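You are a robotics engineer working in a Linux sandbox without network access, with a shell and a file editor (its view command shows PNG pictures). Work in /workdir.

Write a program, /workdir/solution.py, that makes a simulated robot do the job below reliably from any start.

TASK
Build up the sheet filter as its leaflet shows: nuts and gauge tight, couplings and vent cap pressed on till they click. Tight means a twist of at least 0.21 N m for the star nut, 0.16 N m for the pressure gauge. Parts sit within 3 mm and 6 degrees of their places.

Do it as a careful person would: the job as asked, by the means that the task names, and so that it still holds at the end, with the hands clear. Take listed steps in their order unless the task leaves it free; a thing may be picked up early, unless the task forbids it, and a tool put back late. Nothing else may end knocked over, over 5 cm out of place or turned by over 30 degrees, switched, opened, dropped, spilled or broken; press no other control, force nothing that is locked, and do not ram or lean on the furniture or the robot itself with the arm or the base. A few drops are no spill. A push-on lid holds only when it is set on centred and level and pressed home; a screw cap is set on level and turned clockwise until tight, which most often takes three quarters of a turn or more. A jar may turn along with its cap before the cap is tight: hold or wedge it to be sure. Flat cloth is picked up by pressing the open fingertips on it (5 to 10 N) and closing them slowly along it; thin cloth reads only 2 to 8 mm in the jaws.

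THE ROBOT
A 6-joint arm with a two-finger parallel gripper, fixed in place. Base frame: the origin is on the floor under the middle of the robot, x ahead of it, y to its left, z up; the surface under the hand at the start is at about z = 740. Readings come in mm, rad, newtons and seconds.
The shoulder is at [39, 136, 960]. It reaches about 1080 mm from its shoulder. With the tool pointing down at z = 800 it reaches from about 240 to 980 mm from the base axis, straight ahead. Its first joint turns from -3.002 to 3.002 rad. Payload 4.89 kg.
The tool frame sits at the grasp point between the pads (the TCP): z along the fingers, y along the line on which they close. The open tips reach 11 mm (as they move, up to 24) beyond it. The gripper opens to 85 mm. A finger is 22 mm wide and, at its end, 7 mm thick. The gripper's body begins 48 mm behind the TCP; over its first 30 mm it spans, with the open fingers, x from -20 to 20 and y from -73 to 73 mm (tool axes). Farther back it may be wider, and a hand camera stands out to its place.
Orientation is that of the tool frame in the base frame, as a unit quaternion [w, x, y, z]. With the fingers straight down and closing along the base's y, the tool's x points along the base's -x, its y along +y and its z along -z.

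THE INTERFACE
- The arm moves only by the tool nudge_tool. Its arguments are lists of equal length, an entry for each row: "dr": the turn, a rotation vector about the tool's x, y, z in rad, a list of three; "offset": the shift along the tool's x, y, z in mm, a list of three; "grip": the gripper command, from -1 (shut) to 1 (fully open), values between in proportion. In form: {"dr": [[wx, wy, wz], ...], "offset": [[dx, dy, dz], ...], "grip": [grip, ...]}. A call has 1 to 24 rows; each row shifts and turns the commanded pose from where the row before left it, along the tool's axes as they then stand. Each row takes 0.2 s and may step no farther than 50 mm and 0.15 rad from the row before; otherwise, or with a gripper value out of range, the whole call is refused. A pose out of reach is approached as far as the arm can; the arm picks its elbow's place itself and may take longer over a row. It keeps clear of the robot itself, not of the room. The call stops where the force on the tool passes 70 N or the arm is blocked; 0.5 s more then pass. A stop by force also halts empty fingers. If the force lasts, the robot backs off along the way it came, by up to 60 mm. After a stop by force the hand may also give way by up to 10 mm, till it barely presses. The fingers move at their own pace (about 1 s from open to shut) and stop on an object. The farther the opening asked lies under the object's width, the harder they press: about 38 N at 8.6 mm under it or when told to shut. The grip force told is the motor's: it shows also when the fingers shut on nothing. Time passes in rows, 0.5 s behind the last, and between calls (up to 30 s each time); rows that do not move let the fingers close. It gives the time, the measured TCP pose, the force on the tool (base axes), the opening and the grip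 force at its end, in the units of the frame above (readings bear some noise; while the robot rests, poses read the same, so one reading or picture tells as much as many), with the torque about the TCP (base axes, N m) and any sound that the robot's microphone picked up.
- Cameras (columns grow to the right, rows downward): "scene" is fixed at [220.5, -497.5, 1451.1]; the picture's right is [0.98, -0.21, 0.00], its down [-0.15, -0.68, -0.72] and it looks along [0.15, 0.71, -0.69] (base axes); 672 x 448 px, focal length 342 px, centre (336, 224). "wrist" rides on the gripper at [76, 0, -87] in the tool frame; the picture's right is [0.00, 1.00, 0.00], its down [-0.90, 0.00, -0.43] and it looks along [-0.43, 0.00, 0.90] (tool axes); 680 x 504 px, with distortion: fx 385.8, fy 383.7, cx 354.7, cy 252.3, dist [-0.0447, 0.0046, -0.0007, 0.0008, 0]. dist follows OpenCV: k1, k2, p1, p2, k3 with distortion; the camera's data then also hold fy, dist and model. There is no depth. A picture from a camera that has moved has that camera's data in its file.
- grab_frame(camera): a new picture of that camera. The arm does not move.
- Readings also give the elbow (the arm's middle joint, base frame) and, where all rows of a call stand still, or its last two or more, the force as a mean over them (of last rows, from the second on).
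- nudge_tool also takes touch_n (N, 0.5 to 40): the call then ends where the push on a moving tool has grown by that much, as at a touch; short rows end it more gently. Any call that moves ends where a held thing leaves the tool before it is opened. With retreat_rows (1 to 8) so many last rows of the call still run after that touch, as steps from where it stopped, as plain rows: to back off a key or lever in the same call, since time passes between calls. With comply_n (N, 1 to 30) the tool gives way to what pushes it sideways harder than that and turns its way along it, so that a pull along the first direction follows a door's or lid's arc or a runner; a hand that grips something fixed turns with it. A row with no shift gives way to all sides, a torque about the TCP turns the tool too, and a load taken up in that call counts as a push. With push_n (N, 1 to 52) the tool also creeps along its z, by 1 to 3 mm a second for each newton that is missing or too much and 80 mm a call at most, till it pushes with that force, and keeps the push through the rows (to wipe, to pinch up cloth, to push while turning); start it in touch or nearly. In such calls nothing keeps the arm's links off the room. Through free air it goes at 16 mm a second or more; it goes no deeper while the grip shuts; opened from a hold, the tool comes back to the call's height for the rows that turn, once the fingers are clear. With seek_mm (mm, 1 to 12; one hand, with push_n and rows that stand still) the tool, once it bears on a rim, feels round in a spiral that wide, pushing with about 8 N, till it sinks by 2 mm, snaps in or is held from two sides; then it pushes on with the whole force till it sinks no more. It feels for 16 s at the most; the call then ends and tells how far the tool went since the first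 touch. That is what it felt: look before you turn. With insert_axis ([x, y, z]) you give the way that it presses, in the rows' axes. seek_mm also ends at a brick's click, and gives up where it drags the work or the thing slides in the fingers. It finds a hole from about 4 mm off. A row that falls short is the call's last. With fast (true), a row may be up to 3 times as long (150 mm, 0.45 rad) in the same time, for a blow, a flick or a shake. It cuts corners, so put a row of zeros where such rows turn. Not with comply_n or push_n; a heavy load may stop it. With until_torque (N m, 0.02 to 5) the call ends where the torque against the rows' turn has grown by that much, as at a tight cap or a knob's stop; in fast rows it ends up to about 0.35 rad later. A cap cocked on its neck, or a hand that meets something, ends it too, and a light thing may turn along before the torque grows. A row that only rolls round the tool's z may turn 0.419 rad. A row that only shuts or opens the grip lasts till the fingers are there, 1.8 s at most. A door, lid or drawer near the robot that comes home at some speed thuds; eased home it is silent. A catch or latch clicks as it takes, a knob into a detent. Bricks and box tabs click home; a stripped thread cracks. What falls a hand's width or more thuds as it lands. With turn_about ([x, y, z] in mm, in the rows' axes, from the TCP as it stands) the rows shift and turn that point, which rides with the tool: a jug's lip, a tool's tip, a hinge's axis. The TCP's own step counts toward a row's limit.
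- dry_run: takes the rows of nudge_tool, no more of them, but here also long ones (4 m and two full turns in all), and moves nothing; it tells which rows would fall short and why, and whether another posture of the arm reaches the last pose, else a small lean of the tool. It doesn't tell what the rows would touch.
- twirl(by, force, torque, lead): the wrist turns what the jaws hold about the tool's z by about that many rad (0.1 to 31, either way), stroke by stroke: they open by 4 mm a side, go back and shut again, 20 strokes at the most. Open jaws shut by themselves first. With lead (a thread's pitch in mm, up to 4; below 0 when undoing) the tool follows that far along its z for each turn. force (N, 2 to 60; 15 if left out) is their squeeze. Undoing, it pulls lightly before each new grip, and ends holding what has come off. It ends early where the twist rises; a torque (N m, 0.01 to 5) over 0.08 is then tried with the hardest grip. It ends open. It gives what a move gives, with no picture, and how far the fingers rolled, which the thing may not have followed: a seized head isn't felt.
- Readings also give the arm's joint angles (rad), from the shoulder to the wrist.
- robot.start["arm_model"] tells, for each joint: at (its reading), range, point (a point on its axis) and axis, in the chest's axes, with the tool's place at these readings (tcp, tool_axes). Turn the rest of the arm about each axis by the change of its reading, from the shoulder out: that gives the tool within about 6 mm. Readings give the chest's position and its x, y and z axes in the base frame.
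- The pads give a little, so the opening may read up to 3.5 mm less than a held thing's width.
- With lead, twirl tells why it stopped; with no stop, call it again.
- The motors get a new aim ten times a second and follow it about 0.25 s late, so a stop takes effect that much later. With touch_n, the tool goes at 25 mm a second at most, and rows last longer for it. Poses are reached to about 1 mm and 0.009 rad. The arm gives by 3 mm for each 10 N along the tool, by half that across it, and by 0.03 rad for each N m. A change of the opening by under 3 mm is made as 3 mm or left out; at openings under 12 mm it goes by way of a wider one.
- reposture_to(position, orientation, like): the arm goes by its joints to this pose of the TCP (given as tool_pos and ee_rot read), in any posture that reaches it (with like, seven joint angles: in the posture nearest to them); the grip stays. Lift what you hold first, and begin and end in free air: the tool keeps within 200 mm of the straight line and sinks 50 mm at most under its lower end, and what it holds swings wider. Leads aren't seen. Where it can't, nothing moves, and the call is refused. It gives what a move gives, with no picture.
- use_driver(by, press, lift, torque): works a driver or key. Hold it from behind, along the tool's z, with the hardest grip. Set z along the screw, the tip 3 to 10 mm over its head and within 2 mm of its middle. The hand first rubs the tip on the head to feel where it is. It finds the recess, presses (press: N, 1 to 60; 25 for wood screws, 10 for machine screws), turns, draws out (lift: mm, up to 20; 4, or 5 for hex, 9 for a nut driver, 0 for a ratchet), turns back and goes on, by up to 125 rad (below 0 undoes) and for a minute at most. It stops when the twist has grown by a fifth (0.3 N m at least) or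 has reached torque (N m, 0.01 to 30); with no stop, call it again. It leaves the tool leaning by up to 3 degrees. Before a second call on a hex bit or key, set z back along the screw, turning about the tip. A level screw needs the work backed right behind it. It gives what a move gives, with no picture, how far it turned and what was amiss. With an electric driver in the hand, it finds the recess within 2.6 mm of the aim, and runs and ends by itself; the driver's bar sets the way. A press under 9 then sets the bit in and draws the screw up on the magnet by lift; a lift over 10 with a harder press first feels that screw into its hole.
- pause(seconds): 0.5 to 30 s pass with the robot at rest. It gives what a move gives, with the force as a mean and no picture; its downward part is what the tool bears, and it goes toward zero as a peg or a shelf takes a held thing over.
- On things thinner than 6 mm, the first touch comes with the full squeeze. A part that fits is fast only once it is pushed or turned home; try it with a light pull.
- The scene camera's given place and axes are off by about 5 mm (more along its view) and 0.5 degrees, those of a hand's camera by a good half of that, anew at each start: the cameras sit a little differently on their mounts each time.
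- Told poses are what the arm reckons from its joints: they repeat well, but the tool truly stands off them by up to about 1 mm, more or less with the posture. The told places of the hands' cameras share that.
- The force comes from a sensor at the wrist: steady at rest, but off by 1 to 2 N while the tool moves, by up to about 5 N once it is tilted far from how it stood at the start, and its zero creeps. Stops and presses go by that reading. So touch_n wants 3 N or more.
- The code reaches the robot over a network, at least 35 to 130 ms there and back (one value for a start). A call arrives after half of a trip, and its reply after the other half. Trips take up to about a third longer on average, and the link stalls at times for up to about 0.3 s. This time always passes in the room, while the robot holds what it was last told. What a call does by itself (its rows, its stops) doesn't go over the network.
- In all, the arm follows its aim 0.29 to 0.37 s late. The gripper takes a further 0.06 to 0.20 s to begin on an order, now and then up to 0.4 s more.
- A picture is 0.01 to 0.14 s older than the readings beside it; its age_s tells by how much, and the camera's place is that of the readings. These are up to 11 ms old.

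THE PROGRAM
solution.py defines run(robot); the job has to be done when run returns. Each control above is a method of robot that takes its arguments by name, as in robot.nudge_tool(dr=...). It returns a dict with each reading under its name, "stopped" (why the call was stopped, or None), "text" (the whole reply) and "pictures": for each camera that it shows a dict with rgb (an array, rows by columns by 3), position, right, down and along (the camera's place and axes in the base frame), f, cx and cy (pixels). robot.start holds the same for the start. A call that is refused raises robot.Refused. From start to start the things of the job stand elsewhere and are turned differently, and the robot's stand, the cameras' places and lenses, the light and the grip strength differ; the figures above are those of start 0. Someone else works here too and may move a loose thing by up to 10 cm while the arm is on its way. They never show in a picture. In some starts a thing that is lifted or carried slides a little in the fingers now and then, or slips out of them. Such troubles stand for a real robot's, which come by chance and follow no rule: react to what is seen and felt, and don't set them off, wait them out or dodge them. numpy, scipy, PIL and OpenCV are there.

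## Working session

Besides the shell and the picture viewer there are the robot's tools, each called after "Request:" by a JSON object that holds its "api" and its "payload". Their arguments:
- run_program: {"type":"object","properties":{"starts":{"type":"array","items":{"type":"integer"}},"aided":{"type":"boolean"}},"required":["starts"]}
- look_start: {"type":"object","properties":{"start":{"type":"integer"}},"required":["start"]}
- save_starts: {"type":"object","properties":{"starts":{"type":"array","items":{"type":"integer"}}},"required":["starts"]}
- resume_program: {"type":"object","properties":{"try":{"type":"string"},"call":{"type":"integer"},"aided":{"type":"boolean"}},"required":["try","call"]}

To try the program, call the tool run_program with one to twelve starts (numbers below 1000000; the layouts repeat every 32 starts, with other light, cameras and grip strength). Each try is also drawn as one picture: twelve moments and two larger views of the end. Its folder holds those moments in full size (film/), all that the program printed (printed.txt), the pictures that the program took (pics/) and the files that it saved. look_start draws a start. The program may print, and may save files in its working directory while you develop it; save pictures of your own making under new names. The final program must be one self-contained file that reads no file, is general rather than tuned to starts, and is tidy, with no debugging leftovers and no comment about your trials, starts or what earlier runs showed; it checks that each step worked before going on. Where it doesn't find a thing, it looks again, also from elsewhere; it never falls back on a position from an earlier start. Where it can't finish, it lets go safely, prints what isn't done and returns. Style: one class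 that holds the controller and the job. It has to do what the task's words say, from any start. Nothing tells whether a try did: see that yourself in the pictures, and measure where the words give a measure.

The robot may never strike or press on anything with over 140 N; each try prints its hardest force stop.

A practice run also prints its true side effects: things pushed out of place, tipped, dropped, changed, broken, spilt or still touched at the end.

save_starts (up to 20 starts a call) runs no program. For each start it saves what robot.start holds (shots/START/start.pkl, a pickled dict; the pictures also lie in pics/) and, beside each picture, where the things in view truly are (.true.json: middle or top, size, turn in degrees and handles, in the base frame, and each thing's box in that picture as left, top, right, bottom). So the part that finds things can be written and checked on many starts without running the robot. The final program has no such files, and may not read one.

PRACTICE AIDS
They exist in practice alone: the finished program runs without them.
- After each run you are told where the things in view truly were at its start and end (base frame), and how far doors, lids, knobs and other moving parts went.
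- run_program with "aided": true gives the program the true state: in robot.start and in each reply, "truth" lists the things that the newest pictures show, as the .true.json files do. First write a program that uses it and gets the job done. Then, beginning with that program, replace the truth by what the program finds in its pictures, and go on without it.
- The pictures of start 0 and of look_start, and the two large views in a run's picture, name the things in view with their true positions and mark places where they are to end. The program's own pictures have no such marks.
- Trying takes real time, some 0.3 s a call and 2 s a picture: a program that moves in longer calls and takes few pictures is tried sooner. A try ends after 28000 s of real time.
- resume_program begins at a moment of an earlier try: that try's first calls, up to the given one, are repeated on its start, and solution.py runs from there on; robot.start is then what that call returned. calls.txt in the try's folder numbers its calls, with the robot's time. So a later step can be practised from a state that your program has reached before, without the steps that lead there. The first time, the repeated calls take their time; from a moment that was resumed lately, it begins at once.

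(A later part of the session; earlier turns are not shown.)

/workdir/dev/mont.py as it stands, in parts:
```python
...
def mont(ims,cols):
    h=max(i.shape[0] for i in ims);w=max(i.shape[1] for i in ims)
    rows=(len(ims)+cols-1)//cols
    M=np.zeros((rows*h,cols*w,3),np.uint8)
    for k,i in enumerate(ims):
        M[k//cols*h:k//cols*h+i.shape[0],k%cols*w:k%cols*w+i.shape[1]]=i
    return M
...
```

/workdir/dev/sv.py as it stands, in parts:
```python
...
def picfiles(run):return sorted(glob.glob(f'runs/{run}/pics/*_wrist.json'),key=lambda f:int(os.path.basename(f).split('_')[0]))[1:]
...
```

Request:
{"api": "run_program", "payload": {"starts": [0,2,3,5,6,7,8,11,12,22,26,29]}}

```text
start 0: the program ran to its end; ended at 1456 s after 532 calls; force stops 0; side effects: none; picture: runs/028_start0/film.png
truly, at the start (base frame, mm): filter sheet middle [357.0, 477.0, 754.0], turned -56.0 degrees; filter plate middle [562.0, 96.0, 746.0], turned 84.0 degrees; filter sheet middle [425.0, 523.0, 754.0], turned -56.0 degrees; filter plate middle [472.0, 257.0, 746.0], turned -50.0 degrees; filter sheet middle [493.0, 570.0, 754.0], turned -56.0 degrees; filter plate middle [785.0, 223.0, 746.0], turned -13.0 degrees; filter sheet middle [560.0, 616.0, 754.0], turned -56.0 degrees; pressure cover middle [789.0, 383.0, 752.0], turned 136.0 degrees; thrust collar middle [934.0, 322.0, 744.0], turned -93.0 degrees; thrust collar middle [677.0, 37.0, 744.0], turned 88.0 degrees; star nut middle [752.0, 79.0, 750.0], turned 137.0 degrees; star nut middle [972.0, 220.0, 750.0], turned -116.0 degrees; pressure gauge middle [158.0, 402.0, 755.0], turned -73.0 degrees; hose coupling middle [371.0, 353.0, 750.0], turned -63.0 degrees; hose coupling middle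 [293.0, 389.0, 750.0], turned -71.0 degrees
truly, at the end (base frame, mm): filter sheet middle [598.0, 386.0, 796.0], turned 135.0 degrees; filter plate middle [598.0, 386.0, 788.0], turned -45.0 degrees; filter sheet middle [598.0, 386.0, 812.0], turned 135.0 degrees; filter plate middle [599.0, 385.0, 804.0], turned -45.0 degrees; filter sheet middle [598.0, 386.0, 828.0], turned 135.0 degrees; filter plate middle [598.0, 386.0, 820.0], turned -45.0 degrees; filter sheet middle [597.0, 386.0, 780.0], turned 135.0 degrees; pressure cover middle [597.0, 386.0, 842.0], turned 135.0 degrees; thrust collar middle [634.0, 349.0, 848.0], turned 68.0 degrees; star nut middle [561.0, 422.0, 863.0], turned 89.0 degrees; star nut middle [634.0, 349.0, 863.0], turned -84.0 degrees; pressure gauge middle [545.0, 333.0, 785.0], turned -100.0 degrees; hose coupling middle [503.0, 376.0, 792.0], turned 180.0 degrees; hose coupling middle [588.0, 291.0, 792.0], turned 169.0 degrees; vent cap middle [597.0, 386.0, 853.0], turned 141.0 degrees; sheet rest middle [459.0, 547.0, 746.0], turned -56.0 degrees
fitted 16

start 2: the program ran to its end; ended at 1508 s after 538 calls; force stops 0; side effects: sf tail red is still touched; picture: runs/028_start2/film.png
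truly, at the start (base frame, mm): filter sheet middle [373.0, 451.0, 754.0], turned -29.0 degrees; filter plate middle [686.0, 109.0, 746.0], turned 163.0 degrees; filter sheet middle [412.0, 523.0, 754.0], turned -29.0 degrees; filter plate middle [770.0, 213.0, 746.0], turned -53.0 degrees; filter sheet middle [451.0, 595.0, 754.0], turned -29.0 degrees; filter plate middle [803.0, 306.0, 746.0], turned -41.0 degrees; filter sheet middle [490.0, 667.0, 754.0], turned -29.0 degrees; pressure cover middle [784.0, 449.0, 752.0], turned -50.0 degrees; pressure gauge middle [350.0, 679.0, 755.0], turned 51.0 degrees; hose coupling middle [611.0, 563.0, 750.0], turned -79.0 degrees; hose coupling middle [198.0, 503.0, 750.0], turned -162.0 degrees; vent cap middle [690.0, 564.0, 749.0], turned -66.0 degrees
truly, at the end (base frame, mm): filter sheet middle [633.0, 421.0, 796.0], turned -45.0 degrees; filter plate middle [632.0, 421.0, 820.0], turned 135.0 degrees; filter plate middle [633.0, 422.0, 804.0], turned -45.0 degrees; filter plate middle [633.0, 421.0, 788.0], turned -45.0 degrees; filter sheet middle [634.0, 421.0, 780.0], turned -45.0 degrees; pressure cover middle [633.0, 421.0, 842.0], turned -45.0 degrees; pressure gauge middle [581.0, 368.0, 785.0], turned 27.0 degrees; hose coupling middle [531.0, 531.0, 750.0], turned -158.0 degrees; sheet rest middle [431.0, 559.0, 746.0], turned -29.0 degrees; filter leaflet middle [830.0, 618.0, 873.0], turned -45.0 degrees
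EXC Abort('limit t=1507.7 fitted=15')
fitted 15

start 3: the simulator could not run this start; take another

start 5: the program ran to its end; ended at 1502 s after 533 calls; force stops 0; side effects: none; picture: runs/028_start5/film.png
truly, at the start (base frame, mm): filter sheet middle [372.0, 453.0, 754.0], turned -48.0 degrees; filter plate middle [467.0, 274.0, 746.0], turned -43.0 degrees; filter sheet middle [433.0, 508.0, 754.0], turned -48.0 degrees; filter plate middle [944.0, 215.0, 746.0], turned -124.0 degrees; filter sheet middle [493.0, 563.0, 754.0], turned -48.0 degrees; filter plate middle [680.0, 199.0, 746.0], turned -27.0 degrees; filter sheet middle [554.0, 618.0, 754.0], turned -48.0 degrees; pressure cover middle [816.0, 329.0, 752.0], turned -44.0 degrees; thrust collar middle [748.0, 101.0, 744.0], turned 146.0 degrees; thrust collar middle [474.0, 150.0, 744.0], turned -37.0 degrees; star nut middle [688.0, 472.0, 750.0], turned -129.0 degrees; star nut middle [693.0, -3.0, 750.0], turned 82.0 degrees; pressure gauge middle [349.0, 578.0, 755.0], turned -96.0 degrees; hose coupling middle [467.0, 718.0, 750.0], turned 109.0 degrees; hose coupling middle [325.0, 730.0, 750.0], turned 165.0 degrees; vent cap middle [614.0, 504.0, 749.0], turned -47.0 degrees
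truly, at the end (base frame, mm): filter sheet middle [598.0, 386.0, 796.0], turned -45.0 degrees; filter plate middle [597.0, 386.0, 788.0], turned -45.0 degrees; filter sheet middle [597.0, 385.0, 780.0], turned -45.0 degrees; filter plate middle [597.0, 386.0, 804.0], turned 135.0 degrees; filter sheet middle [597.0, 385.0, 828.0], turned -45.0 degrees; filter plate middle [598.0, 385.0, 820.0], turned -45.0 degrees; filter sheet middle [598.0, 386.0, 812.0], turned -45.0 degrees; pressure cover middle [597.0, 385.0, 842.0], turned -45.0 degrees; star nut middle [634.0, 349.0, 863.0], turned 164.0 degrees; star nut middle [561.0, 422.0, 863.0], turned 81.0 degrees; pressure gauge middle [545.0, 333.0, 785.0], turned -93.0 degrees; hose coupling middle [467.0, 718.0, 750.0], turned 109.0 degrees; hose coupling middle [588.0, 292.0, 796.0], turned -65.0 degrees; vent cap middle [597.0, 385.0, 853.0], turned -109.0 degrees; sheet rest middle [463.0, 535.0, 746.0], turned -48.0 degrees; filter leaflet middle [812.0, 580.0, 873.0], turned -45.0 degrees
EXC Abort('limit t=1501.9 fitted=14')
fitted 14

start 6: the program ran to its end; ended at 1454 s after 561 calls; force stops 0; side effects: none; picture: runs/028_start6/film.png
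truly, at the start (base frame, mm): filter sheet middle [350.0, 380.0, 754.0], turned -48.0 degrees; filter plate middle [653.0, -75.0, 746.0], turned 11.0 degrees; filter sheet middle [411.0, 435.0, 754.0], turned -48.0 degrees; filter plate middle [431.0, 233.0, 746.0], turned -127.0 degrees; filter sheet middle [472.0, 490.0, 754.0], turned -48.0 degrees; filter plate middle [772.0, 280.0, 746.0], turned 95.0 degrees; filter sheet middle [533.0, 544.0, 754.0], turned -48.0 degrees; pressure cover middle [506.0, 110.0, 752.0], turned 61.0 degrees; thrust collar middle [736.0, 47.0, 744.0], turned -156.0 degrees; thrust collar middle [693.0, 25.0, 744.0], turned 12.0 degrees; star nut middle [959.0, 199.0, 750.0], turned -136.0 degrees; star nut middle [713.0, 173.0, 750.0], turned -4.0 degrees; pressure gauge middle [375.0, 630.0, 755.0], turned 108.0 degrees; hose coupling middle [485.0, 665.0, 750.0], turned 43.0 degrees; hose coupling middle [250.0, 301.0, 750.0], turned 7.0 degrees; vent cap middle [628.0, 446.0, 749.0], turned 17.0 degrees
truly, at the end (base frame, mm): filter sheet middle [598.0, 315.0, 796.0], turned -45.0 degrees; filter plate middle [597.0, 315.0, 820.0], turned -45.0 degrees; filter sheet middle [597.0, 315.0, 780.0], turned -45.0 degrees; filter plate middle [597.0, 315.0, 804.0], turned 135.0 degrees; filter sheet middle [598.0, 315.0, 828.0], turned -45.0 degrees; filter plate middle [598.0, 315.0, 788.0], turned -45.0 degrees; filter sheet middle [598.0, 315.0, 812.0], turned -45.0 degrees; pressure cover middle [598.0, 315.0, 842.0], turned -45.0 degrees; thrust collar middle [635.0, 278.0, 848.0], turned -69.0 degrees; star nut middle [634.0, 278.0, 863.0], turned -145.0 degrees; star nut middle [561.0, 352.0, 863.0], turned -41.0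 degrees; pressure gauge middle [545.0, 263.0, 785.0], turned 82.0 degrees; hose coupling middle [503.0, 305.0, 792.0], turned -154.0 degrees; hose coupling middle [588.0, 220.0, 792.0], turned -158.0 degrees; vent cap middle [598.0, 315.0, 853.0], turned -66.0 degrees; sheet rest middle [441.0, 462.0, 746.0], turned -48.0 degrees
fitted 16

start 7: the simulator could not run this start; take another

start 8: the simulator could not run this start; take another

start 11: the simulator could not run this start; take another

start 12: the program ran to its end; ended at 1236 s after 520 calls; force stops 8, the hardest at 70 N; side effects: sf sheet4 is still touched; picture: runs/028_start12/film.png
truly, at the start (base frame, mm): filter sheet middle [269.0, 407.0, 754.0], turned -61.0 degrees; filter plate middle [677.0, 78.0, 746.0], turned 43.0 degrees; filter sheet middle [340.0, 447.0, 754.0], turned -61.0 degrees; filter plate middle [429.0, 220.0, 746.0], turned -42.0 degrees; filter sheet middle [411.0, 488.0, 754.0], turned -61.0 degrees; filter plate middle [905.0, 179.0, 746.0], turned -16.0 degrees; filter sheet middle [483.0, 528.0, 754.0], turned -61.0 degrees; pressure cover middle [747.0, 251.0, 752.0], turned -95.0 degrees; thrust collar middle [943.0, 334.0, 744.0], turned 21.0 degrees; thrust collar middle [388.0, 124.0, 744.0], turned -21.0 degrees; star nut middle [753.0, 35.0, 750.0], turned -128.0 degrees; star nut middle [723.0, 390.0, 750.0], turned -119.0 degrees; pressure gauge middle [216.0, 552.0, 755.0], turned 20.0 degrees; hose coupling middle [285.0, 568.0, 750.0], turned 123.0 degrees; hose coupling middle [493.0, 750.0, 750.0], turned 55.0 degrees; vent cap middle [327.0, 691.0, 749.0], turned -47.0 degrees
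truly, at the end (base frame, mm): filter plate middle [562.0, 350.0, 788.0], turned 135.0 degrees; filter sheet middle [562.0, 351.0, 796.0], turned 135.0 degrees; filter plate middle [562.0, 351.0, 804.0], turned -45.0 degrees; filter sheet middle [562.0, 350.0, 780.0], turned 135.0 degrees; filter plate middle [562.0, 349.0, 820.0], turned -45.0 degrees; filter sheet middle [597.0, 455.0, 743.0], turned 135.0 degrees; pressure cover middle [747.0, 251.0, 752.0], turned -95.0 degrees; star nut middle [723.0, 390.0, 750.0], turned -119.0 degrees; pressure gauge middle [216.0, 552.0, 755.0], turned 20.0 degrees; filter leaflet middle [734.0, 581.0, 873.0], turned -46.0 degrees; sheet rest middle [376.0, 468.0, 746.0], turned -61.0 degrees
EXC Abort('limit t=1235.9 fitted=6')
fitted 6

start 22: the program ran to its end; ended at 1501 s after 541 calls; force stops 0; side effects: sf tail red is still touched; picture: runs/028_start22/film.png
truly, at the start (base frame, mm): filter sheet middle [413.0, 442.0, 754.0], turned -30.0 degrees; filter plate middle [613.0, 143.0, 746.0], turned 80.0 degrees; filter sheet middle [453.0, 514.0, 754.0], turned -30.0 degrees; filter plate middle [746.0, 279.0, 746.0], turned -53.0 degrees; filter sheet middle [494.0, 585.0, 754.0], turned -30.0 degrees; filter plate middle [854.0, 344.0, 746.0], turned 106.0 degrees; filter sheet middle [534.0, 656.0, 754.0], turned -30.0 degrees; pressure cover middle [1035.0, 371.0, 752.0], turned -25.0 degrees; thrust collar middle [909.0, 168.0, 744.0], turned 43.0 degrees; thrust collar middle [603.0, 282.0, 744.0], turned -63.0 degrees; star nut middle [720.0, 200.0, 750.0], turned 96.0 degrees; star nut middle [988.0, 307.0, 750.0], turned -138.0 degrees; pressure gauge middle [765.0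, 531.0, 755.0], turned 45.0 degrees; hose coupling middle [531.0, 332.0, 750.0], turned 155.0 degrees; hose coupling middle [254.0, 611.0, 750.0], turned -12.0 degrees; vent cap middle [356.0, 644.0, 749.0], turned 106.0 degrees
truly, at the end (base frame, mm): filter sheet middle [668.0, 456.0, 812.0], turned -45.0 degrees; filter plate middle [668.0, 456.0, 820.0], turned -45.0 degrees; filter sheet middle [668.0, 456.0, 796.0], turned -45.0 degrees; filter plate middle [668.0, 456.0, 804.0], turned -45.0 degrees; filter sheet middle [668.0, 457.0, 828.0], turned -45.0 degrees; filter plate middle [668.0, 456.0, 788.0], turned 135.0 degrees; filter sheet middle [668.0, 456.0, 780.0], turned -45.0 degrees; pressure cover middle [668.0, 456.0, 842.0], turned -45.0 degrees; star nut middle [631.0, 493.0, 863.0], turned 114.0 degrees; star nut middle [705.0, 419.0, 863.0], turned 173.0 degrees; pressure gauge middle [616.0, 404.0, 785.0], turned 67.0 degrees; hose coupling middle [524.0, 326.0, 762.0], turned -75.0 degrees; hose coupling middle [658.0, 361.0, 792.0], turned 180.0 degrees; vent cap middle [668.0, 456.0, 853.0], turned 11.0 degrees; sheet rest middle [473.0, 549.0, 746.0], turned -30.0 degrees
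EXC Abort('limit t=1501.2 fitted=15')
fitted 15

start 26: the program ran to its end; ended at 1464 s after 513 calls; force stops 0; side effects: none; picture: runs/028_start26/film.png
truly, at the start (base frame, mm): filter sheet middle [481.0, 401.0, 754.0], turned -44.0 degrees; filter plate middle [549.0, 196.0, 746.0], turned 128.0 degrees; filter sheet middle [538.0, 460.0, 754.0], turned -44.0 degrees; filter plate middle [801.0, 423.0, 746.0], turned 138.0 degrees; filter sheet middle [595.0, 519.0, 754.0], turned -44.0 degrees; filter plate middle [890.0, 226.0, 746.0], turned -47.0 degrees; filter sheet middle [652.0, 578.0, 754.0], turned -44.0 degrees; pressure cover middle [1052.0, 301.0, 752.0], turned 139.0 degrees; thrust collar middle [685.0, 170.0, 744.0], turned -22.0 degrees; thrust collar middle [870.0, 139.0, 744.0], turned 118.0 degrees; star nut middle [713.0, 68.0, 750.0], turned -157.0 degrees; star nut middle [988.0, 178.0, 750.0], turned 157.0 degrees; pressure gauge middle [569.0, 706.0, 755.0], turned 34.0 degrees; hose coupling middle [388.0, 398.0, 750.0], turned -7.0 degrees; hose coupling middle [340.0, 483.0, 750.0], turned -5.0 degrees; vent cap middle [443.0, 574.0, 749.0], turned -113.0 degrees
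truly, at the end (base frame, mm): filter sheet middle [704.0, 350.0, 780.0], turned -45.0 degrees; filter plate middle [703.0, 350.0, 788.0], turned 135.0 degrees; filter sheet middle [704.0, 351.0, 828.0], turned -45.0 degrees; filter plate middle [704.0, 350.0, 804.0], turned 135.0 degrees; filter sheet middle [704.0, 351.0, 812.0], turned -45.0 degrees; filter plate middle [704.0, 350.0, 820.0], turned -45.0 degrees; filter sheet middle [704.0, 350.0, 796.0], turned -45.0 degrees; pressure cover middle [703.0, 350.0, 842.0], turned 135.0 degrees; thrust collar middle [741.0, 314.0, 848.0], turned -68.0 degrees; star nut middle [667.0, 387.0, 863.0], turned 171.0 degrees; star nut middle [740.0, 313.0, 863.0], turned 173.0 degrees; pressure gauge middle [651.0, 298.0, 785.0], turned 40.0 degrees; hose coupling middle [609.0, 340.0, 792.0], turned -158.0 degrees; hose coupling middle [694.0, 255.0, 792.0], turned -159.0 degrees; vent cap middle [703.0, 350.0, 853.0], turned 157.0 degrees; sheet rest middle [566.0, 490.0, 746.0], turned -44.0 degrees
fitted 16

start 29: the program ran to its end; ended at 1463 s after 534 calls; force stops 0; side effects: none; picture: runs/028_start29/film.png
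truly, at the start (base frame, mm): filter sheet middle [477.0, -760.0, 754.0], turned 45.0 degrees; filter plate middle [768.0, -664.0, 746.0], turned 171.0 degrees; filter sheet middle [419.0, -702.0, 754.0], turned 45.0 degrees; filter plate middle [798.0, -480.0, 746.0], turned 55.0 degrees; filter sheet middle [361.0, -644.0, 754.0], turned 45.0 degrees; filter plate middle [684.0, -437.0, 746.0], turned 10.0 degrees; filter sheet middle [303.0, -586.0, 754.0], turned 45.0 degrees; pressure cover middle [590.0, -295.0, 752.0], turned 44.0 degrees; thrust collar middle [560.0, -136.0, 744.0], turned -124.0 degrees; star nut middle [475.0, -421.0, 750.0], turned -49.0 degrees; star nut middle [688.0, -297.0, 750.0], turned -121.0 degrees; pressure gauge middle [159.0, -718.0, 755.0], turned 92.0 degrees; hose coupling middle [218.0, -657.0, 750.0], turned -142.0 degrees; hose coupling middle [606.0, -850.0, 750.0], turned 145.0 degrees; vent cap middle [265.0, -785.0, 749.0], turned 171.0 degrees; filter leaflet middle [288.0, -383.0, 873.0], turned 45.0 degrees
truly, at the end (base frame, mm): hose coupling middle [218.0, -657.0, 750.0], turned -142.0 degrees; hose coupling middle [606.0, -850.0, 750.0], turned 145.0 degrees; sheet rest middle [390.0, -673.0, 746.0], turned 45.0 degrees
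EXC Abort('limit t=1462.8 fitted=14')
fitted 14
```

```bash
cd /workdir; for s in 0 2 5 6 22 26; do echo == $s; grep -h "^[a-zA-Z]\|drag\|70 N\|TRAVEL" runs/028_start$s/log.txt | grep -v "^Traceback\|^END\|^Abort" | cut -c1-200; done
```

```text
== 0
nut: the nut slipped out of the fingers
The filter is built up.
== 2
== 5
blue plate: the blue plate slipped out of the fingers
collar: the collar slipped out of the fingers
collar: the jaws did not close on the collar
== 6
blue plate: the blue plate slipped out of the fingers
collar: the jaws did not close on the collar
  drag(<collar [736.6  47.  740. ] z[  0   0 100] yaw30 s0.80>) #211-211 RAISED the collar is out of the hand's reach
collar: the collar is out of the hand's reach
  drag(<collar [737.   47.8 740. ] z[  0   0 100] yaw30 s0.80>) #217-217 RAISED the collar is out of the hand's reach
collar: the collar is out of the hand's reach
The filter is built up.
== 22
blue plate: the fingers met something on their way to the blue plate
blue plate: the blue plate slipped out of the fingers
  drag(<cover [1035.3  370.2  740. ] z[  0   0 100] yaw155 s0.99>) #196-200 pic56-56 t=447 cpu=0.2 ->  
== 26
  drag(<cover [1051.5  299.   740. ] z[  0   0 100] yaw139 s0.99>) #163-167 pic49-49 t=383 cpu=0.2 ->  
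The filter is built up.
```

```bash
cd /workdir && awk '/do_step\(blue plate\)/{n++} n>=2' runs/028_start12/log.txt | cut -c1-330 | head -70
```

```text
  do_step(blue plate) #163-178 pic52-55 t=420 cpu=1.5 ->  
  inspect(<sheet [483.3 527.1 750.9] z[  0   0 100] yaw-60 s0.85> 120 M) #178-182 pic55-57 t=428 cpu=1.0 -> <sheet [483.1 527.4 751.3] z[  0   0 100] yaw119 s0.85> 
      #185 nudge_tool {'touch_n': 6} p=[483.1 528.  771.1] F=[-0.7 -0.5  0.2] w=64.9 gf=0.1  
  take(<sheet [483.1 527.4 751.3] z[  0   0 100] yaw119 s0.85> <G [483.1 527.4 770.8] z[   0    0 -100] o65 p0 sq1>) #182-186 pic57-57 t=437 cpu=0.0 ->  w=52.1
      #187 nudge_tool {} p=[562.  349.2 903.9] F=[-0.2 -0.2 -0.4] w=47.7 gf=0.0 stopped in row 24: the held thing left the tool; the commanded pose is 
  put_on(sheet) #186-187 RAISED the sheet slipped out of the fingers
sheet: the sheet slipped out of the fingers
  recover() #187-189 pic57-57 t=445 cpu=0.0 ->  
  is_laid(sheet) #189-194 pic57-59 t=451 cpu=0.3 -> False 
  inspect(<sheet [561.6 349.7 740. ] z[  0   0 100] yaw-45 sinf> 120 M) #194-198 pic59-61 t=456 cpu=1.1 ->  
  inspect(<sheet [561.6 349.7 740. ] z[  0   0 100] yaw-45 sinf> 250 M) #198-202 pic61-63 t=463 cpu=1.2 -> <sheet [571.7 418.1 747.7] z[22 19 96] yaw-48 sinf> 
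  inspect(<sheet [571.7 418.1 747.7] z[22 19 96] yaw-48 sinf> 120 M) #202-206 pic63-65 t=469 cpu=1.1 -> <sheet [571.5 418.3 747.5] z[21 19 96] yaw132 sinf> 
      #208 nudge_tool {'touch_n': 4} p=[591.7 410.4 775.7] F=[-0.6  0.1 -0.1] w=0.0 gf=36.2 stopped in row 9: the force on the tool changed by as much as was aske 
      #209 nudge_tool {'push_n': 8, 'insert_axis': [0.08781363452347976, -0.00015823710637628268, 0.9961369085385777]} p=[644.4 463.9 764.4] F=[-4.3 -3.6  8.3] w=0.0 gf=35.7  
  drag(<sheet [571.5 418.3 747.5] z[21 19 96] yaw132 sinf>) #206-210 pic65-65 t=486 cpu=1.5 ->  
  inspect(<sheet [608.6 455.4 747.5] z[21 19 96] yaw132 sinf> 120 M) #210-215 pic65-67 t=494 cpu=1.3 -> <sheet [571.5 418.6 747.7] z[21 19 96] yaw132 sinf> 
  inspect(<sheet [571.5 418.6 747.7] z[21 19 96] yaw132 sinf> 120 M) #215-219 pic67-69 t=500 cpu=1.4 -> <sheet [571.9 418.5 748. ] z[22 20 96] yaw132 sinf> 
      #221 nudge_tool {'touch_n': 4} p=[593.1 409.9 775.5] F=[-1.6  0.3  2.1] w=0.0 gf=0.0 stopped in row 9: the force on the tool passed its limit at 70 N (the  
      #222 nudge_tool {'push_n': 8, 'insert_axis': [0.08671612711147687, 0.0004607401467951, 0.9962329551953716]} p=[664.5 428.6 764.4] F=[-5.7 -2.2  8.1] w=0.0 gf=0.1  
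  drag(<sheet [571.9 418.5 748. ] z[22 20 96] yaw132 sinf>) #219-223 pic69-69 t=514 cpu=1.9 ->  
  inspect(<sheet [622.6 432.1 748. ] z[22 20 96] yaw132 sinf> 120 M) #223-228 pic69-71 t=522 cpu=1.4 -> <sheet [570.7 419.1 748.2] z[23 19 96] yaw132 sinf> 
  inspect(<sheet [570.7 419.1 748.2] z[23 19 96] yaw132 sinf> 120 M) #228-232 pic71-73 t=528 cpu=1.2 -> <sheet [570.8 419.2 747.7] z[22 19 96] yaw132 sinf> 
      #234 nudge_tool {'touch_n': 4} p=[557.5 445.4 776. ] F=[-0.4  0.3  0. ] w=0.0 gf=35.6 stopped in row 9: the force on the tool changed by as much as was aske 
      #235 nudge_tool {'push_n': 8, 'insert_axis': [0.08667918607235742, -3.6807916007695614e-05, 0.9962362758638189]} p=[594.6 509.3 764.3] F=[-3.4 -4.8  8.6] w=0.0 gf=34.9  
  drag(<sheet [570.8 419.2 747.7] z[22 19 96] yaw132 sinf>) #232-236 pic73-73 t=543 cpu=2.1 ->  
  inspect(<sheet [597.  464.6 747.7] z[22 19 96] yaw132 sinf> 120 M) #236-241 pic73-75 t=551 cpu=1.5 -> <sheet [573.6 421.7 747.2] z[20 18 96] yaw132 sinf> 
      #244 nudge_tool {'touch_n': 4} p=[560.  447.3 775.7] F=[-1.   0.1 -0.1] w=0.0 gf=35.7 stopped in row 9: the force on the tool changed by as much as was aske 
      #245 nudge_tool {'push_n': 8, 'insert_axis': [-0.08753618555735261, 0.0002827328369067417, 0.9961613003325372]} p=[578.8 519.2 764.4] F=[-2.6 -5.4  9.4] w=0.0 gf=35.8  
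  drag(<sheet [573.6 421.7 747.2] z[20 18 96] yaw132 sinf>) #241-246 pic75-75 t=570 cpu=1.8 ->  
  inspect(<sheet [587.2 472.4 747.2] z[20 18 96] yaw132 sinf> 120 M) #246-251 pic75-77 t=578 cpu=1.4 -> <sheet [575.2 421.6 746.6] z[18 15 97] yaw129 sinf> 
  inspect(<sheet [575.2 421.6 746.6] z[18 15 97] yaw129 sinf> 120 M) #251-255 pic77-79 t=585 cpu=1.5 -> <sheet [575.4 421.6 746.9] z[18 16 97] yaw129 sinf> 
      #258 nudge_tool {'touch_n': 4} p=[562.9 439.2 776.3] F=[-0.6  0.6  0.3] w=0.0 gf=34.9 stopped in row 9: the force on the tool changed by as much as was aske 
      #259 nudge_tool {'push_n': 8, 'insert_axis': [0.00025733560228687177, -0.00030630603780856667, 0.9999999199774963]} p=[582.3 509.7 763.6] F=[-4.1 -6.7 11.4] w=0.0 gf=35.1  
  drag(<sheet [575.4 421.6 746.9] z[18 16 97] yaw129 sinf>) #255-260 pic79-79 t=605 cpu=2.1 ->  
  inspect(<sheet [589.  472.3 746.9] z[18 16 97] yaw129 sinf> 120 M) #260-265 pic79-81 t=613 cpu=1.4 -> <sheet [575.8 422.3 746.5] z[19 16 97] yaw129 sinf> 
  inspect(<sheet [575.8 422.3 746.5] z[19 16 97] yaw129 sinf> 120 M) #265-269 pic81-83 t=620 cpu=1.3 -> <sheet [575.8 422.3 746.6] z[19 15 97] yaw129 sinf> 
      #272 nudge_tool {'touch_n': 4} p=[562.9 439.6 776.3] F=[-0.6  0.1  0.1] w=0.0 gf=35.7 stopped in row 9: the force on the tool changed by as much as was aske 
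      #273 nudge_tool {'push_n': 8, 'insert_axis': [-0.00013922830444849138, 0.0007882455446585802, 0.9999996796421691]} p=[581.9 511.  763.6] F=[-2.9 -4.6  7.4] w=0.0 gf=35.6  
  drag(<sheet [575.8 422.3 746.6] z[19 15 97] yaw129 sinf>) #269-274 pic83-83 t=636 cpu=2.0 ->  
sheet: the sheet could not be stood up within reach
  recover() #274-276 pic83-83 t=638 cpu=0.0 ->  
  inspect(<sheet [589.4 473.  746.6] z[19 15 97] yaw129 sinf> 120 M) #276-281 pic83-85 t=646 cpu=1.4 -> <sheet [576.9 423.1 745.9] z[13 13 98] yaw129 sinf> 
  inspect(<sheet [576.9 423.1 745.9] z[13 13 98] yaw129 sinf> 120 M) #281-285 pic85-87 t=652 cpu=1.4 -> <sheet [576.9 423.2 745.6] z[13 12 98] yaw129 sinf> 
      #287 nudge_tool {'touch_n': 4} p=[563.8 440.9 774.2] F=[-0.6  0.3  0.5] w=0.0 gf=36.7 stopped in row 9: the force on the tool changed by as much as was aske 
      #288 nudge_tool {'push_n': 8, 'insert_axis': [0.00028264464695797886, -0.0008487341787366418, 0.9999995998810688]} p=[575.9 485.3 767.1] F=[-0.7  0.3  1.2] w=0.0 gf=0.1 stopped in row 10: the force on the tool passed its limit at 70 N (the 
  drag(<sheet [576.9 423.2 745.6] z[13 12 98] yaw129 sinf>) #285-289 pic87-87 t=667 cpu=2.1 ->  
  inspect(<sheet [590.5 473.9 745.6] z[13 12 98] yaw129 sinf> 120 M) #289-294 pic87-89 t=676 cpu=1.2 -> <sheet [575.6 424.5 745.6] z[11 12 99] yaw129 sinf> 
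  inspect(<sheet [575.6 424.5 745.6] z[11 12 99] yaw129 sinf> 120 M) #294-298 pic89-91 t=682 cpu=1.3 -> <sheet [575.4 424.8 746. ] z[13 13 98] yaw129 sinf> 
      #301 nudge_tool {'touch_n': 4} p=[562.4 443.4 773.8] F=[-0.5  0.2 -0.1] w=0.0 gf=33.5 stopped in row 9: the force on the tool changed by as much as was aske 
      #302 nudge_tool {'push_n': 8, 'insert_axis': [-0.0, -0.0, 1.0]} p=[599.3 506.9 763.7] F=[-3.4 -4.7  7.4] w=0.0 gf=33.3  
  drag(<sheet [575.4 424.8 746. ] z[13 13 98] yaw129 sinf>) #298-303 pic91-91 t=697 cpu=1.8 ->  
  inspect(<sheet [601.7 470.2 746. ] z[13 13 98] yaw129 sinf> 120 M) #303-309 pic91-93 t=710 cpu=1.4 -> <sheet [575.7 424.7 745.8] z[11 12 99] yaw-51 sinf> 
  inspect(<sheet [575.7 424.7 745.8] z[11 12 99] yaw-51 sinf> 120 M) #309-313 pic93-95 t=716 cpu=1.5 -> <sheet [575.7 424.6 745.7] z[12 12 99] yaw129 sinf> 
      #315 nudge_tool {'touch_n': 4} p=[562.3 442.2 773.9] F=[-0.5  0.2 -0.2] w=0.0 gf=33.4 stopped in row 9: the force on the tool changed by as much as was aske 
      #316 nudge_tool {'push_n': 8, 'insert_axis': [0.00022928416927483035, 0.0003275853272538583, 0.9999999200583083]} p=[633.3 461.4 763.4] F=[-6.9 -1.2  9. ] w=0.0 gf=33.4  
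  drag(<sheet [575.7 424.6 745.7] z[12 12 99] yaw129 sinf>) #313-317 pic95-95 t=730 cpu=1.7 ->  
  inspect(<sheet [626.4 438.2 745.7] z[12 12 99] yaw129 sinf> 120 M) #317-322 pic95-97 t=738 cpu=1.2 -> <sheet [576.4 424.9 745.8] z[11 12 99] yaw-51 sinf> 
  inspect(<sheet [576.4 424.9 745.8] z[11 12 99] yaw-51 sinf> 120 M) #322-326 pic97-99 t=744 cpu=1.4 -> <sheet [576.5 425.2 745.6] z[11 12 99] yaw129 sinf> 
      #328 nudge_tool {'touch_n': 4} p=[563.3 442.7 773.8] F=[-0.5 -0.2  0. ] w=0.0 gf=36.3 stopped in row 9: the force on the tool changed by as much as was aske 
      #329 nudge_tool {'push_n': 8, 'insert_axis': [0.0004591578016863636, 0.0006552355555346064, 0.9999996799201888]} p=[634.6 461.5 763.7] F=[-5.6 -1.4  6.8] w=0.0 gf=35.9  
  drag(<sheet [576.5 425.2 745.6] z[11 12 99] yaw129 sinf>) #326-330 pic99-99 t=762 cpu=1.8 ->  
  inspect(<sheet [627.2 438.8 745.6] z[11 12 99] yaw129 sinf> 120 M) #330-335 pic99-101 t=773 cpu=1.5 -> <sheet [577.1 425.8 745.5] z[11 12 99] yaw-51 sinf> 
  inspect(<sheet [577.1 425.8 745.5] z[11 12 99] yaw-51 sinf> 120 M) #335-339 pic101-103 t=780 cpu=1.7 -> <sheet [577.3 425.7 745.6] z[11 12 99] yaw129 sinf> 
      #341 nudge_tool {'touch_n': 4} p=[564.1 443.6 774.2] F=[-0.7  0.   0.1] w=0.0 gf=34.9 stopped in row 9: the force on the tool changed by as much as was aske 
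      #342 nudge_tool {'push_n': 8, 'insert_axis': [0.00010352733561886886, -0.00038632119519661865, 0.9999999200190092]} p=[629.2 480.9 763.6] F=[-5.2 -3.2  7.5] w=0.0 gf=35.3  
  drag(<sheet [577.3 425.7 745.6] z[11 12 99] yaw129 sinf>) #339-343 pic103-103 t=797 cpu=1.9 ->  
  inspect(<sheet [622.7 451.9 745.6] z[11 12 99] yaw129 sinf> 120 M) #343-348 pic103-105 t=806 cpu=1.5 -> <sheet [577.4 426.1 745.5] z[11 12 99] yaw-51 sinf> 
  inspect(<sheet [577.4 426.1 745.5] z[11 12 99] yaw-51 sinf> 120 M) #348-352 pic105-107 t=812 cpu=1.5 -> <sheet [577.6 426.  745.9] z[11 12 99] yaw129 sinf> 
      #354 nudge_tool {'touch_n': 4} p=[592.3 409.3 774.7] F=[-1.   0.3  0.1] w=0.0 gf=35.0 stopped in row 9: the force on the tool changed by as much as was aske 
      #355 nudge_tool {'push_n': 8, 'insert_axis': [-0.00016909575026768543, 0.0003623654919990226, 0.9999999200489355]} p=[612.4 480.  763.7] F=[-4.2 -7.9 12.9] w=0.0 gf=35.2  
```

```bash
cd /workdir && grep -h "^[a-z]\|^  drag\|take(\|70 N" runs/028_start12/log.txt | tail -32 | cut -c1-200; echo; awk '/do_step\(vent cap\)/{n++} n>=1' runs/028_start29/log.txt | cut -c1-300 | head -40; cat > dev/t.py <<'EOF'
from dev.sv import *
F=picfiles('028_start12')
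ims=[cv2.imread(F[k][:-4]+'png') for k in (61,63,64,70,84,100)]
cv2.imwrite('dev/o.png',mont(ims,3))
EOF
python -m dev.t
```

```text
  drag(<sheet [575.8 422.3 746.6] z[19 15 97] yaw129 sinf>) #269-274 pic83-83 t=636 cpu=2.0 ->  
sheet: the sheet could not be stood up within reach
      #288 nudge_tool {'push_n': 8, 'insert_axis': [0.00028264464695797886, -0.0008487341787366418, 0.9999995998810688]} p=[575.9 485.3 767.1] F=[-0.7  0.3  1.2] w=0.0 gf=0.1 stopped in row 10: the fo
  drag(<sheet [576.9 423.2 745.6] z[13 12 98] yaw129 sinf>) #285-289 pic87-87 t=667 cpu=2.1 ->  
  drag(<sheet [575.4 424.8 746. ] z[13 13 98] yaw129 sinf>) #298-303 pic91-91 t=697 cpu=1.8 ->  
  drag(<sheet [575.7 424.6 745.7] z[12 12 99] yaw129 sinf>) #313-317 pic95-95 t=730 cpu=1.7 ->  
  drag(<sheet [576.5 425.2 745.6] z[11 12 99] yaw129 sinf>) #326-330 pic99-99 t=762 cpu=1.8 ->  
  drag(<sheet [577.3 425.7 745.6] z[11 12 99] yaw129 sinf>) #339-343 pic103-103 t=797 cpu=1.9 ->  
  drag(<sheet [577.6 426.  745.9] z[11 12 99] yaw129 sinf>) #352-356 pic107-107 t=829 cpu=2.2 ->  
sheet: the sheet could not be stood up within reach
  drag(<sheet [577.8 427.7 745.5] z[12 12 98] yaw129 sinf>) #368-373 pic111-111 t=872 cpu=1.9 ->  
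  drag(<sheet [580.4 429.5 745. ] z[10 11 99] yaw130 sinf>) #378-382 pic113-113 t=894 cpu=1.4 ->  
      #391 nudge_tool {'push_n': 8, 'insert_axis': [7.999989120014965e-08, -0.00039999971200036297, 0.9999999200001088]} p=[593.2 455.2 769.9] F=[-0.9  0.7  0.6] w=0.0 gf=0.0 stopped in row 7: the for
  drag(<sheet [580.6 430.3 744.8] z[10 11 99] yaw130 sinf>) #387-392 pic115-115 t=920 cpu=1.3 ->  
      #405 nudge_tool {'push_n': 8, 'insert_axis': [0.0008000782716801355, -0.00039983913665606394, 0.9999996000016319]} p=[570.4 448.4 772.1] F=[-0.8  0.4 -0.9] w=0.0 gf=0.1 stopped in row 3: the for
  drag(<sheet [581.5 430.6 744.8] z[11 11 99] yaw130 sinf>) #401-406 pic119-119 t=951 cpu=1.8 ->  
      #420 nudge_tool {'push_n': 8, 'insert_axis': [-0.00032884392910490585, 0.0008319801263491462, 0.9999995998352899]} p=[575.  451.  771.5] F=[-1.2  0.3 -0.1] w=0.0 gf=0.1 stopped in row 4: the for
  drag(<sheet [581.6 430.1 744.8] z[10 11 99] yaw130 sinf>) #416-421 pic123-123 t=991 cpu=2.0 ->  
      #431 nudge_tool {'push_n': 8, 'insert_axis': [0.00040023841421579635, -0.0011999152486313377, 0.999999200005984]} p=[606.  416.7 772.4] F=[-0.7  0.8  1.2] w=0.0 gf=0.1 stopped in row 4: the forc
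  drag(<sheet [581.8 430.2 745. ] z[10 11 99] yaw-49 sinf>) #427-432 pic125-125 t=1022 cpu=1.6 ->  
sheet: the sheet could not be stood up within reach
      #443 nudge_tool {'push_n': 8, 'insert_axis': [0.0005634765507714236, -4.927609268395159e-05, 0.9999998400330089]} p=[569.7 449.3 772.2] F=[-1.  -0.3 -0.2] w=0.0 gf=36.5 stopped in row 3: the for
  drag(<sheet [581.6 429.5 745.3] z[10 11 99] yaw131 sinf>) #440-444 pic127-127 t=1052 cpu=2.0 ->  
      #457 nudge_tool {'push_n': 8, 'insert_axis': [-0.00039856141052662037, 3.4858503830673224e-05, 0.9999999199668402]} p=[580.1 459.9 770.6] F=[-0.9  0.3  0.2] w=0.0 gf=0.0 stopped in row 6: the fo
  drag(<sheet [581.4 429.8 744.6] z[10 10 99] yaw131 sinf>) #453-458 pic131-131 t=1087 cpu=2.0 ->  
  drag(<sheet [581.4 430.4 744.8] z[11 11 99] yaw131 sinf>) #467-473 pic135-135 t=1125 cpu=2.2 ->  
  drag(<sheet [583.7 433.7 744.1] z[10 10 99] yaw131 sinf>) #479-484 pic137-137 t=1162 cpu=2.0 ->  
  drag(<sheet [576.9 440.9 740. ] z[  0   0 100] yaw135 sinf>) #493-498 pic141-141 t=1195 cpu=1.6 ->  
  take(<sheet [595.8 452.4 740. ] z[  0   0 100] yaw135 sinf> <G [595.8 452.4 761.9] z[   0    0 -100] o65 p0 sq1>) #503-509 RAISED the jaws did not close on the sheet
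sheet: the jaws did not close on the sheet
  take(<sheet [598.1 454.6 740. ] z[  0   0 100] yaw135 sinf> <G [598.1 454.6 761.9] z[   0    0 -100] o65 p0 sq1>) #516-520 RAISED the jaws did not close on the sheet
sheet: the jaws did not close on the sheet

  do_step(vent cap) #480-500 pic77-80 t=1408 cpu=2.6 ->  
  inspect(<blue coupling [ 625.5 -861.8  750.3] z[-87  50   0] yaw-120 s0.56> 120 M) #500-504 pic80-82 t=1416 cpu=1.0 -> <blue coupling [ 623.2 -864.5  750.3] z[-77  64   0] yaw-130 s0.56> 
  drag(<blue coupling [ 623.2 -864.5  750.3] z[-77  64   0] yaw-130 s0.56>) #504-504 RAISED the blue coupling is out of the hand's reach
blue coupling: the blue coupling is out of the hand's reach
  recover() #504-506 pic82-82 t=1420 cpu=0.0 ->  
  inspect(<blue coupling [ 623.2 -864.5  750.3] z[-77  64   0] yaw-130 s0.56> 120 M) #506-510 pic82-84 t=1425 cpu=1.0 -> <blue coupling [ 623.2 -864.5  750.3] z[-77  64   0] yaw-130 s0.56> 
  drag(<blue coupling [ 623.2 -864.5  750.3] z[-77  64   0] yaw-130 s0.56>) #510-510 RAISED the blue coupling is out of the hand's reach
blue coupling: the blue coupling is out of the hand's reach
  recover() #510-512 pic84-84 t=1429 cpu=0.0 ->  
  inspect(<blue coupling [ 623.2 -864.5  750.3] z[-77  64   0] yaw-130 s0.56> 120 M) #512-516 pic84-86 t=1434 cpu=1.1 -> <blue coupling [ 623.2 -864.5  750.3] z[-77  64   0] yaw-130 s0.56> 
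  drag(<blue coupling [ 623.2 -864.5  750.3] z[-77  64   0] yaw-130 s0.56>) #516-516 RAISED the blue coupling is out of the hand's reach
blue coupling: the blue coupling is out of the hand's reach
  recover() #516-518 pic86-86 t=1438 cpu=0.0 ->  
  inspect(<blue coupling [ 623.2 -864.5  750.3] z[-77  64   0] yaw-130 s0.56> 120 M) #518-522 pic86-88 t=1444 cpu=1.0 -> <blue coupling [ 623.2 -864.5  750.3] z[-77  64   0] yaw-130 s0.56> 
  drag(<blue coupling [ 623.2 -864.5  750.3] z[-77  64   0] yaw-130 s0.56>) #522-522 RAISED the blue coupling is out of the hand's reach
blue coupling: the blue coupling is out of the hand's reach
  recover() #522-524 pic88-88 t=1449 cpu=0.0 ->  
  inspect(<blue coupling [ 623.2 -864.5  750.3] z[-77  64   0] yaw-130 s0.56> 120 M) #524-528 pic88-90 t=1454 cpu=1.0 -> <blue coupling [ 623.2 -864.5  750.3] z[-77  64   0] yaw-130 s0.56> 
  drag(<blue coupling [ 623.2 -864.5  750.3] z[-77  64   0] yaw-130 s0.56>) #528-528 RAISED the blue coupling is out of the hand's reach
blue coupling: the blue coupling is out of the hand's reach
  recover() #528-530 pic90-90 t=1458 cpu=0.0 ->  
  inspect(<blue coupling [ 623.2 -864.5  750.3] z[-77  64   0] yaw-130 s0.56> 120 M) #530-534 pic90-92 t=1463 cpu=1.1 -> <blue coupling [ 623.2 -864.5  750.3] z[-77  64   0] yaw-130 s0.56> 
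  drag(<blue coupling [ 623.2 -864.5  750.3] z[-77  64   0] yaw-130 s0.56>) #534-534 RAISED the blue coupling is out of the hand's reach
blue coupling: the blue coupling is out of the hand's reach
  do_step(blue coupling) #500-534 RAISED limit t=1462.8 fitted=14
Traceback (most recent call last):
  File "solution.py", line 1275, in run
    b.build()
    ~~~~~~~^^
  File "solution.py", line 1198, in build
    self.do_step(step)
    ~~~~~~~~~~~~^^^^^^
  File "solution.py", line 1250, in g
    r = f(self, *a, **k)
  File "solution.py", line 1168, in do_step
    self.recover()
    ~~~~~~~~~~~~^^
  File "solution.py", line 1247, in g
    if self.state['clock'] > CLOCK_LIMIT or self.setbacks > SETBACK_LIMIT: raise Abort(f'limit t={self.state["clock"]} fitted={len(self.fitted)}')
                                                                           ^^^^^^^^^^^^^^^^^^^^^^^^^^^^^^^^^^^^^^^^^^^^^^^^^^^^^^^^^^^^^^^^^^^^^^^
```

View /workdir/dev/o.png

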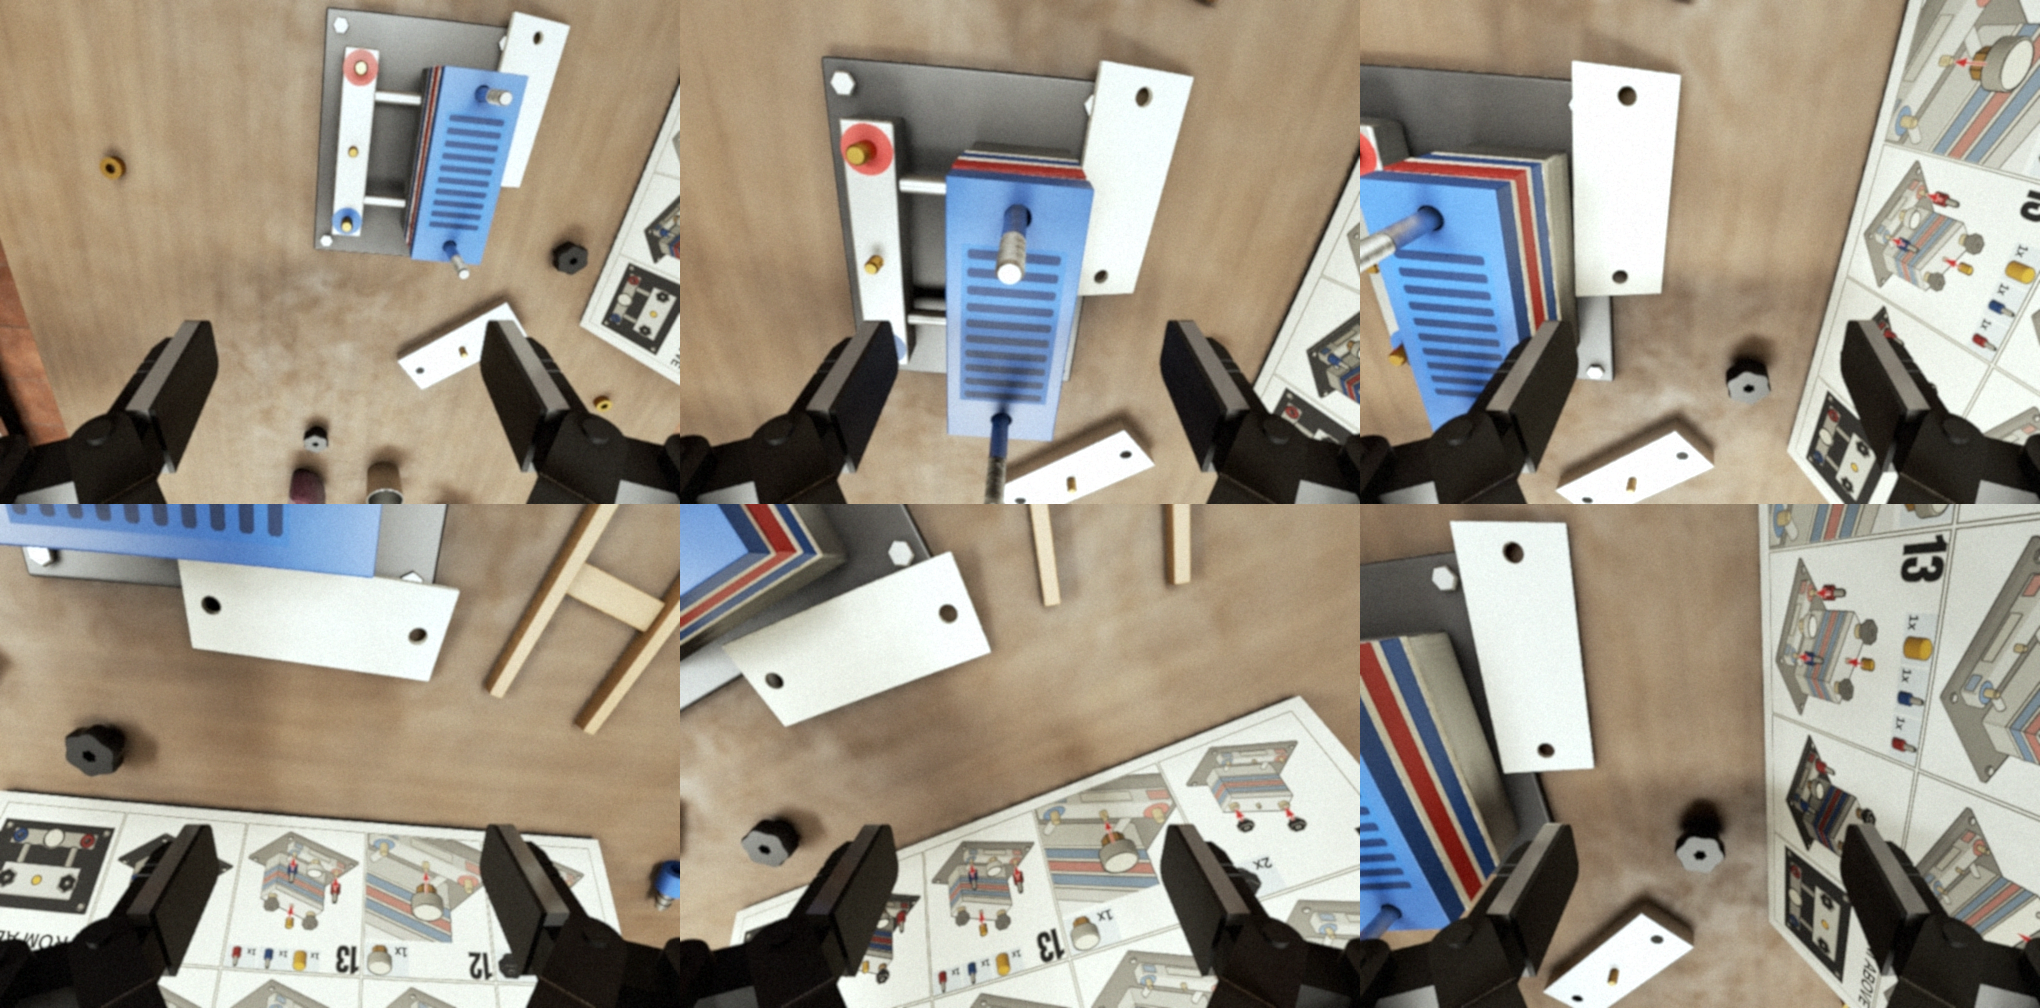

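```bash
cd /workdir && grep -v "^  File\|^    [a-z~^]\|^Trace" runs/028_start12/log.txt | tail -22 | cut -c1-260; tail -22 runs/028_start12/calls.txt | cut -c1-260; ls runs/028_start12 runs/028_start12/film
```

```text
      #482 nudge_tool {'touch_n': 4} p=[598.8 417.6 773.5] F=[-1.6  0.6  1.2] w=0.0 gf=31.1 stopped in row 9: the force on the tool changed by as much as was aske 
      #483 nudge_tool {'push_n': 8, 'insert_axis': [-0.0, -0.0, 1.0]} p=[669.7 436.5 763.7] F=[-6.8 -2.1  9.7] w=0.0 gf=32.4  
  drag(<sheet [583.7 433.7 744.1] z[10 10 99] yaw131 sinf>) #479-484 pic137-137 t=1162 cpu=2.0 ->  
  inspect(<sheet [634.4 447.3 744.1] z[10 10 99] yaw131 sinf> 120 M) #484-489 pic137-139 t=1170 cpu=1.2 -> <sheet [576.9 440.9 740. ] z[  0   0 100] yaw-45 sinf> 
  inspect(<sheet [576.9 440.9 740. ] z[  0   0 100] yaw-45 sinf> 120 M) #489-493 pic139-141 t=1176 cpu=1.0 -> <sheet [576.9 440.9 740. ] z[  0   0 100] yaw135 sinf> 
      #496 nudge_tool {'touch_n': 4} p=[561.4 457.2 774.4] F=[-1.3  0.9  0.3] w=0.0 gf=31.8 stopped in row 8: the force on the tool changed by as much as was aske 
      #497 nudge_tool {'push_n': 8, 'insert_axis': [-3.5163647885649943e-05, -0.0003983925877469935, 0.9999999200234286]} p=[595.4 476.5 767.4] F=[-5.9 -2.  10.4] w=0.0 gf=35.1  
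  drag(<sheet [576.9 440.9 740. ] z[  0   0 100] yaw135 sinf>) #493-498 pic141-141 t=1195 cpu=1.6 ->  
  inspect(<sheet [601.2 454.9 740. ] z[  0   0 100] yaw135 sinf> 120 M) #498-503 pic141-143 t=1202 cpu=1.2 -> <sheet [595.8 452.4 740. ] z[  0   0 100] yaw135 sinf> 
      #508 nudge_tool {'touch_n': 6} p=[595.8 452.3 762.2] F=[-2.   0.4 -0.1] w=65.1 gf=0.1  
  take(<sheet [595.8 452.4 740. ] z[  0   0 100] yaw135 sinf> <G [595.8 452.4 761.9] z[   0    0 -100] o65 p0 sq1>) #503-509 RAISED the jaws did not close on the sheet
sheet: the jaws did not close on the sheet
  recover() #509-511 pic143-143 t=1221 cpu=0.0 ->  
  inspect(<sheet [595.8 452.4 740. ] z[  0   0 100] yaw135 sinf> 120 M) #511-516 pic143-145 t=1228 cpu=0.9 -> <sheet [598.1 454.6 740. ] z[  0   0 100] yaw135 sinf> 
      #519 nudge_tool {'touch_n': 6} p=[598.  454.7 761.9] F=[-1.4  0.4  0. ] w=64.9 gf=0.0  
  take(<sheet [598.1 454.6 740. ] z[  0   0 100] yaw135 sinf> <G [598.1 454.6 761.9] z[   0    0 -100] o65 p0 sq1>) #516-520 RAISED the jaws did not close on the sheet
sheet: the jaws did not close on the sheet
  do_step(sheet) #178-520 RAISED limit t=1235.9 fitted=6
                                                                           ^^^^^^^^^^^^^^^^^^^^^^^^^^^^^^^^^^^^^^^^^^^^^^^^^^^^^^^^^^^^^^^^^^^^^^^
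<run_path>.Abort: limit t=1235.9 fitted=6

END clock 1235.9 calls 520 pics 145 cpu 243
499 1196.2 s nudge_tool
500 1199.9 s nudge_tool
501 1200.2 s grab_frame
502 1202.4 s nudge_tool
503 1202.6 s grab_frame
504 1205.1 s nudge_tool
505 1210.8 s nudge_tool
506 1212.2 s nudge_tool
507 1214.1 s nudge_tool
508 1216.0 s nudge_tool
509 1218.3 s nudge_tool
510 1220.1 s nudge_tool
511 1221.2 s nudge_tool
512 1223.2 s nudge_tool
513 1225.3 s nudge_tool
514 1225.5 s grab_frame
515 1227.8 s nudge_tool
516 1228.0 s grab_frame
517 1231.0 s nudge_tool
518 1232.5 s nudge_tool
519 1234.2 s nudge_tool
520 1235.9 s nudge_tool
runs/028_start12:
cal.pkl
calls.txt
film
film.png
log.txt
pics
printed.txt
solution.py

runs/028_start12/film:
00_0s.png
01_40s.png
02_68s.png
03_169s.png
04_219s.png
05_307s.png
06_385s.png
07_538s.png
08_669s.png
09_928s.png
10_1093s.png
11_1236s.png
```

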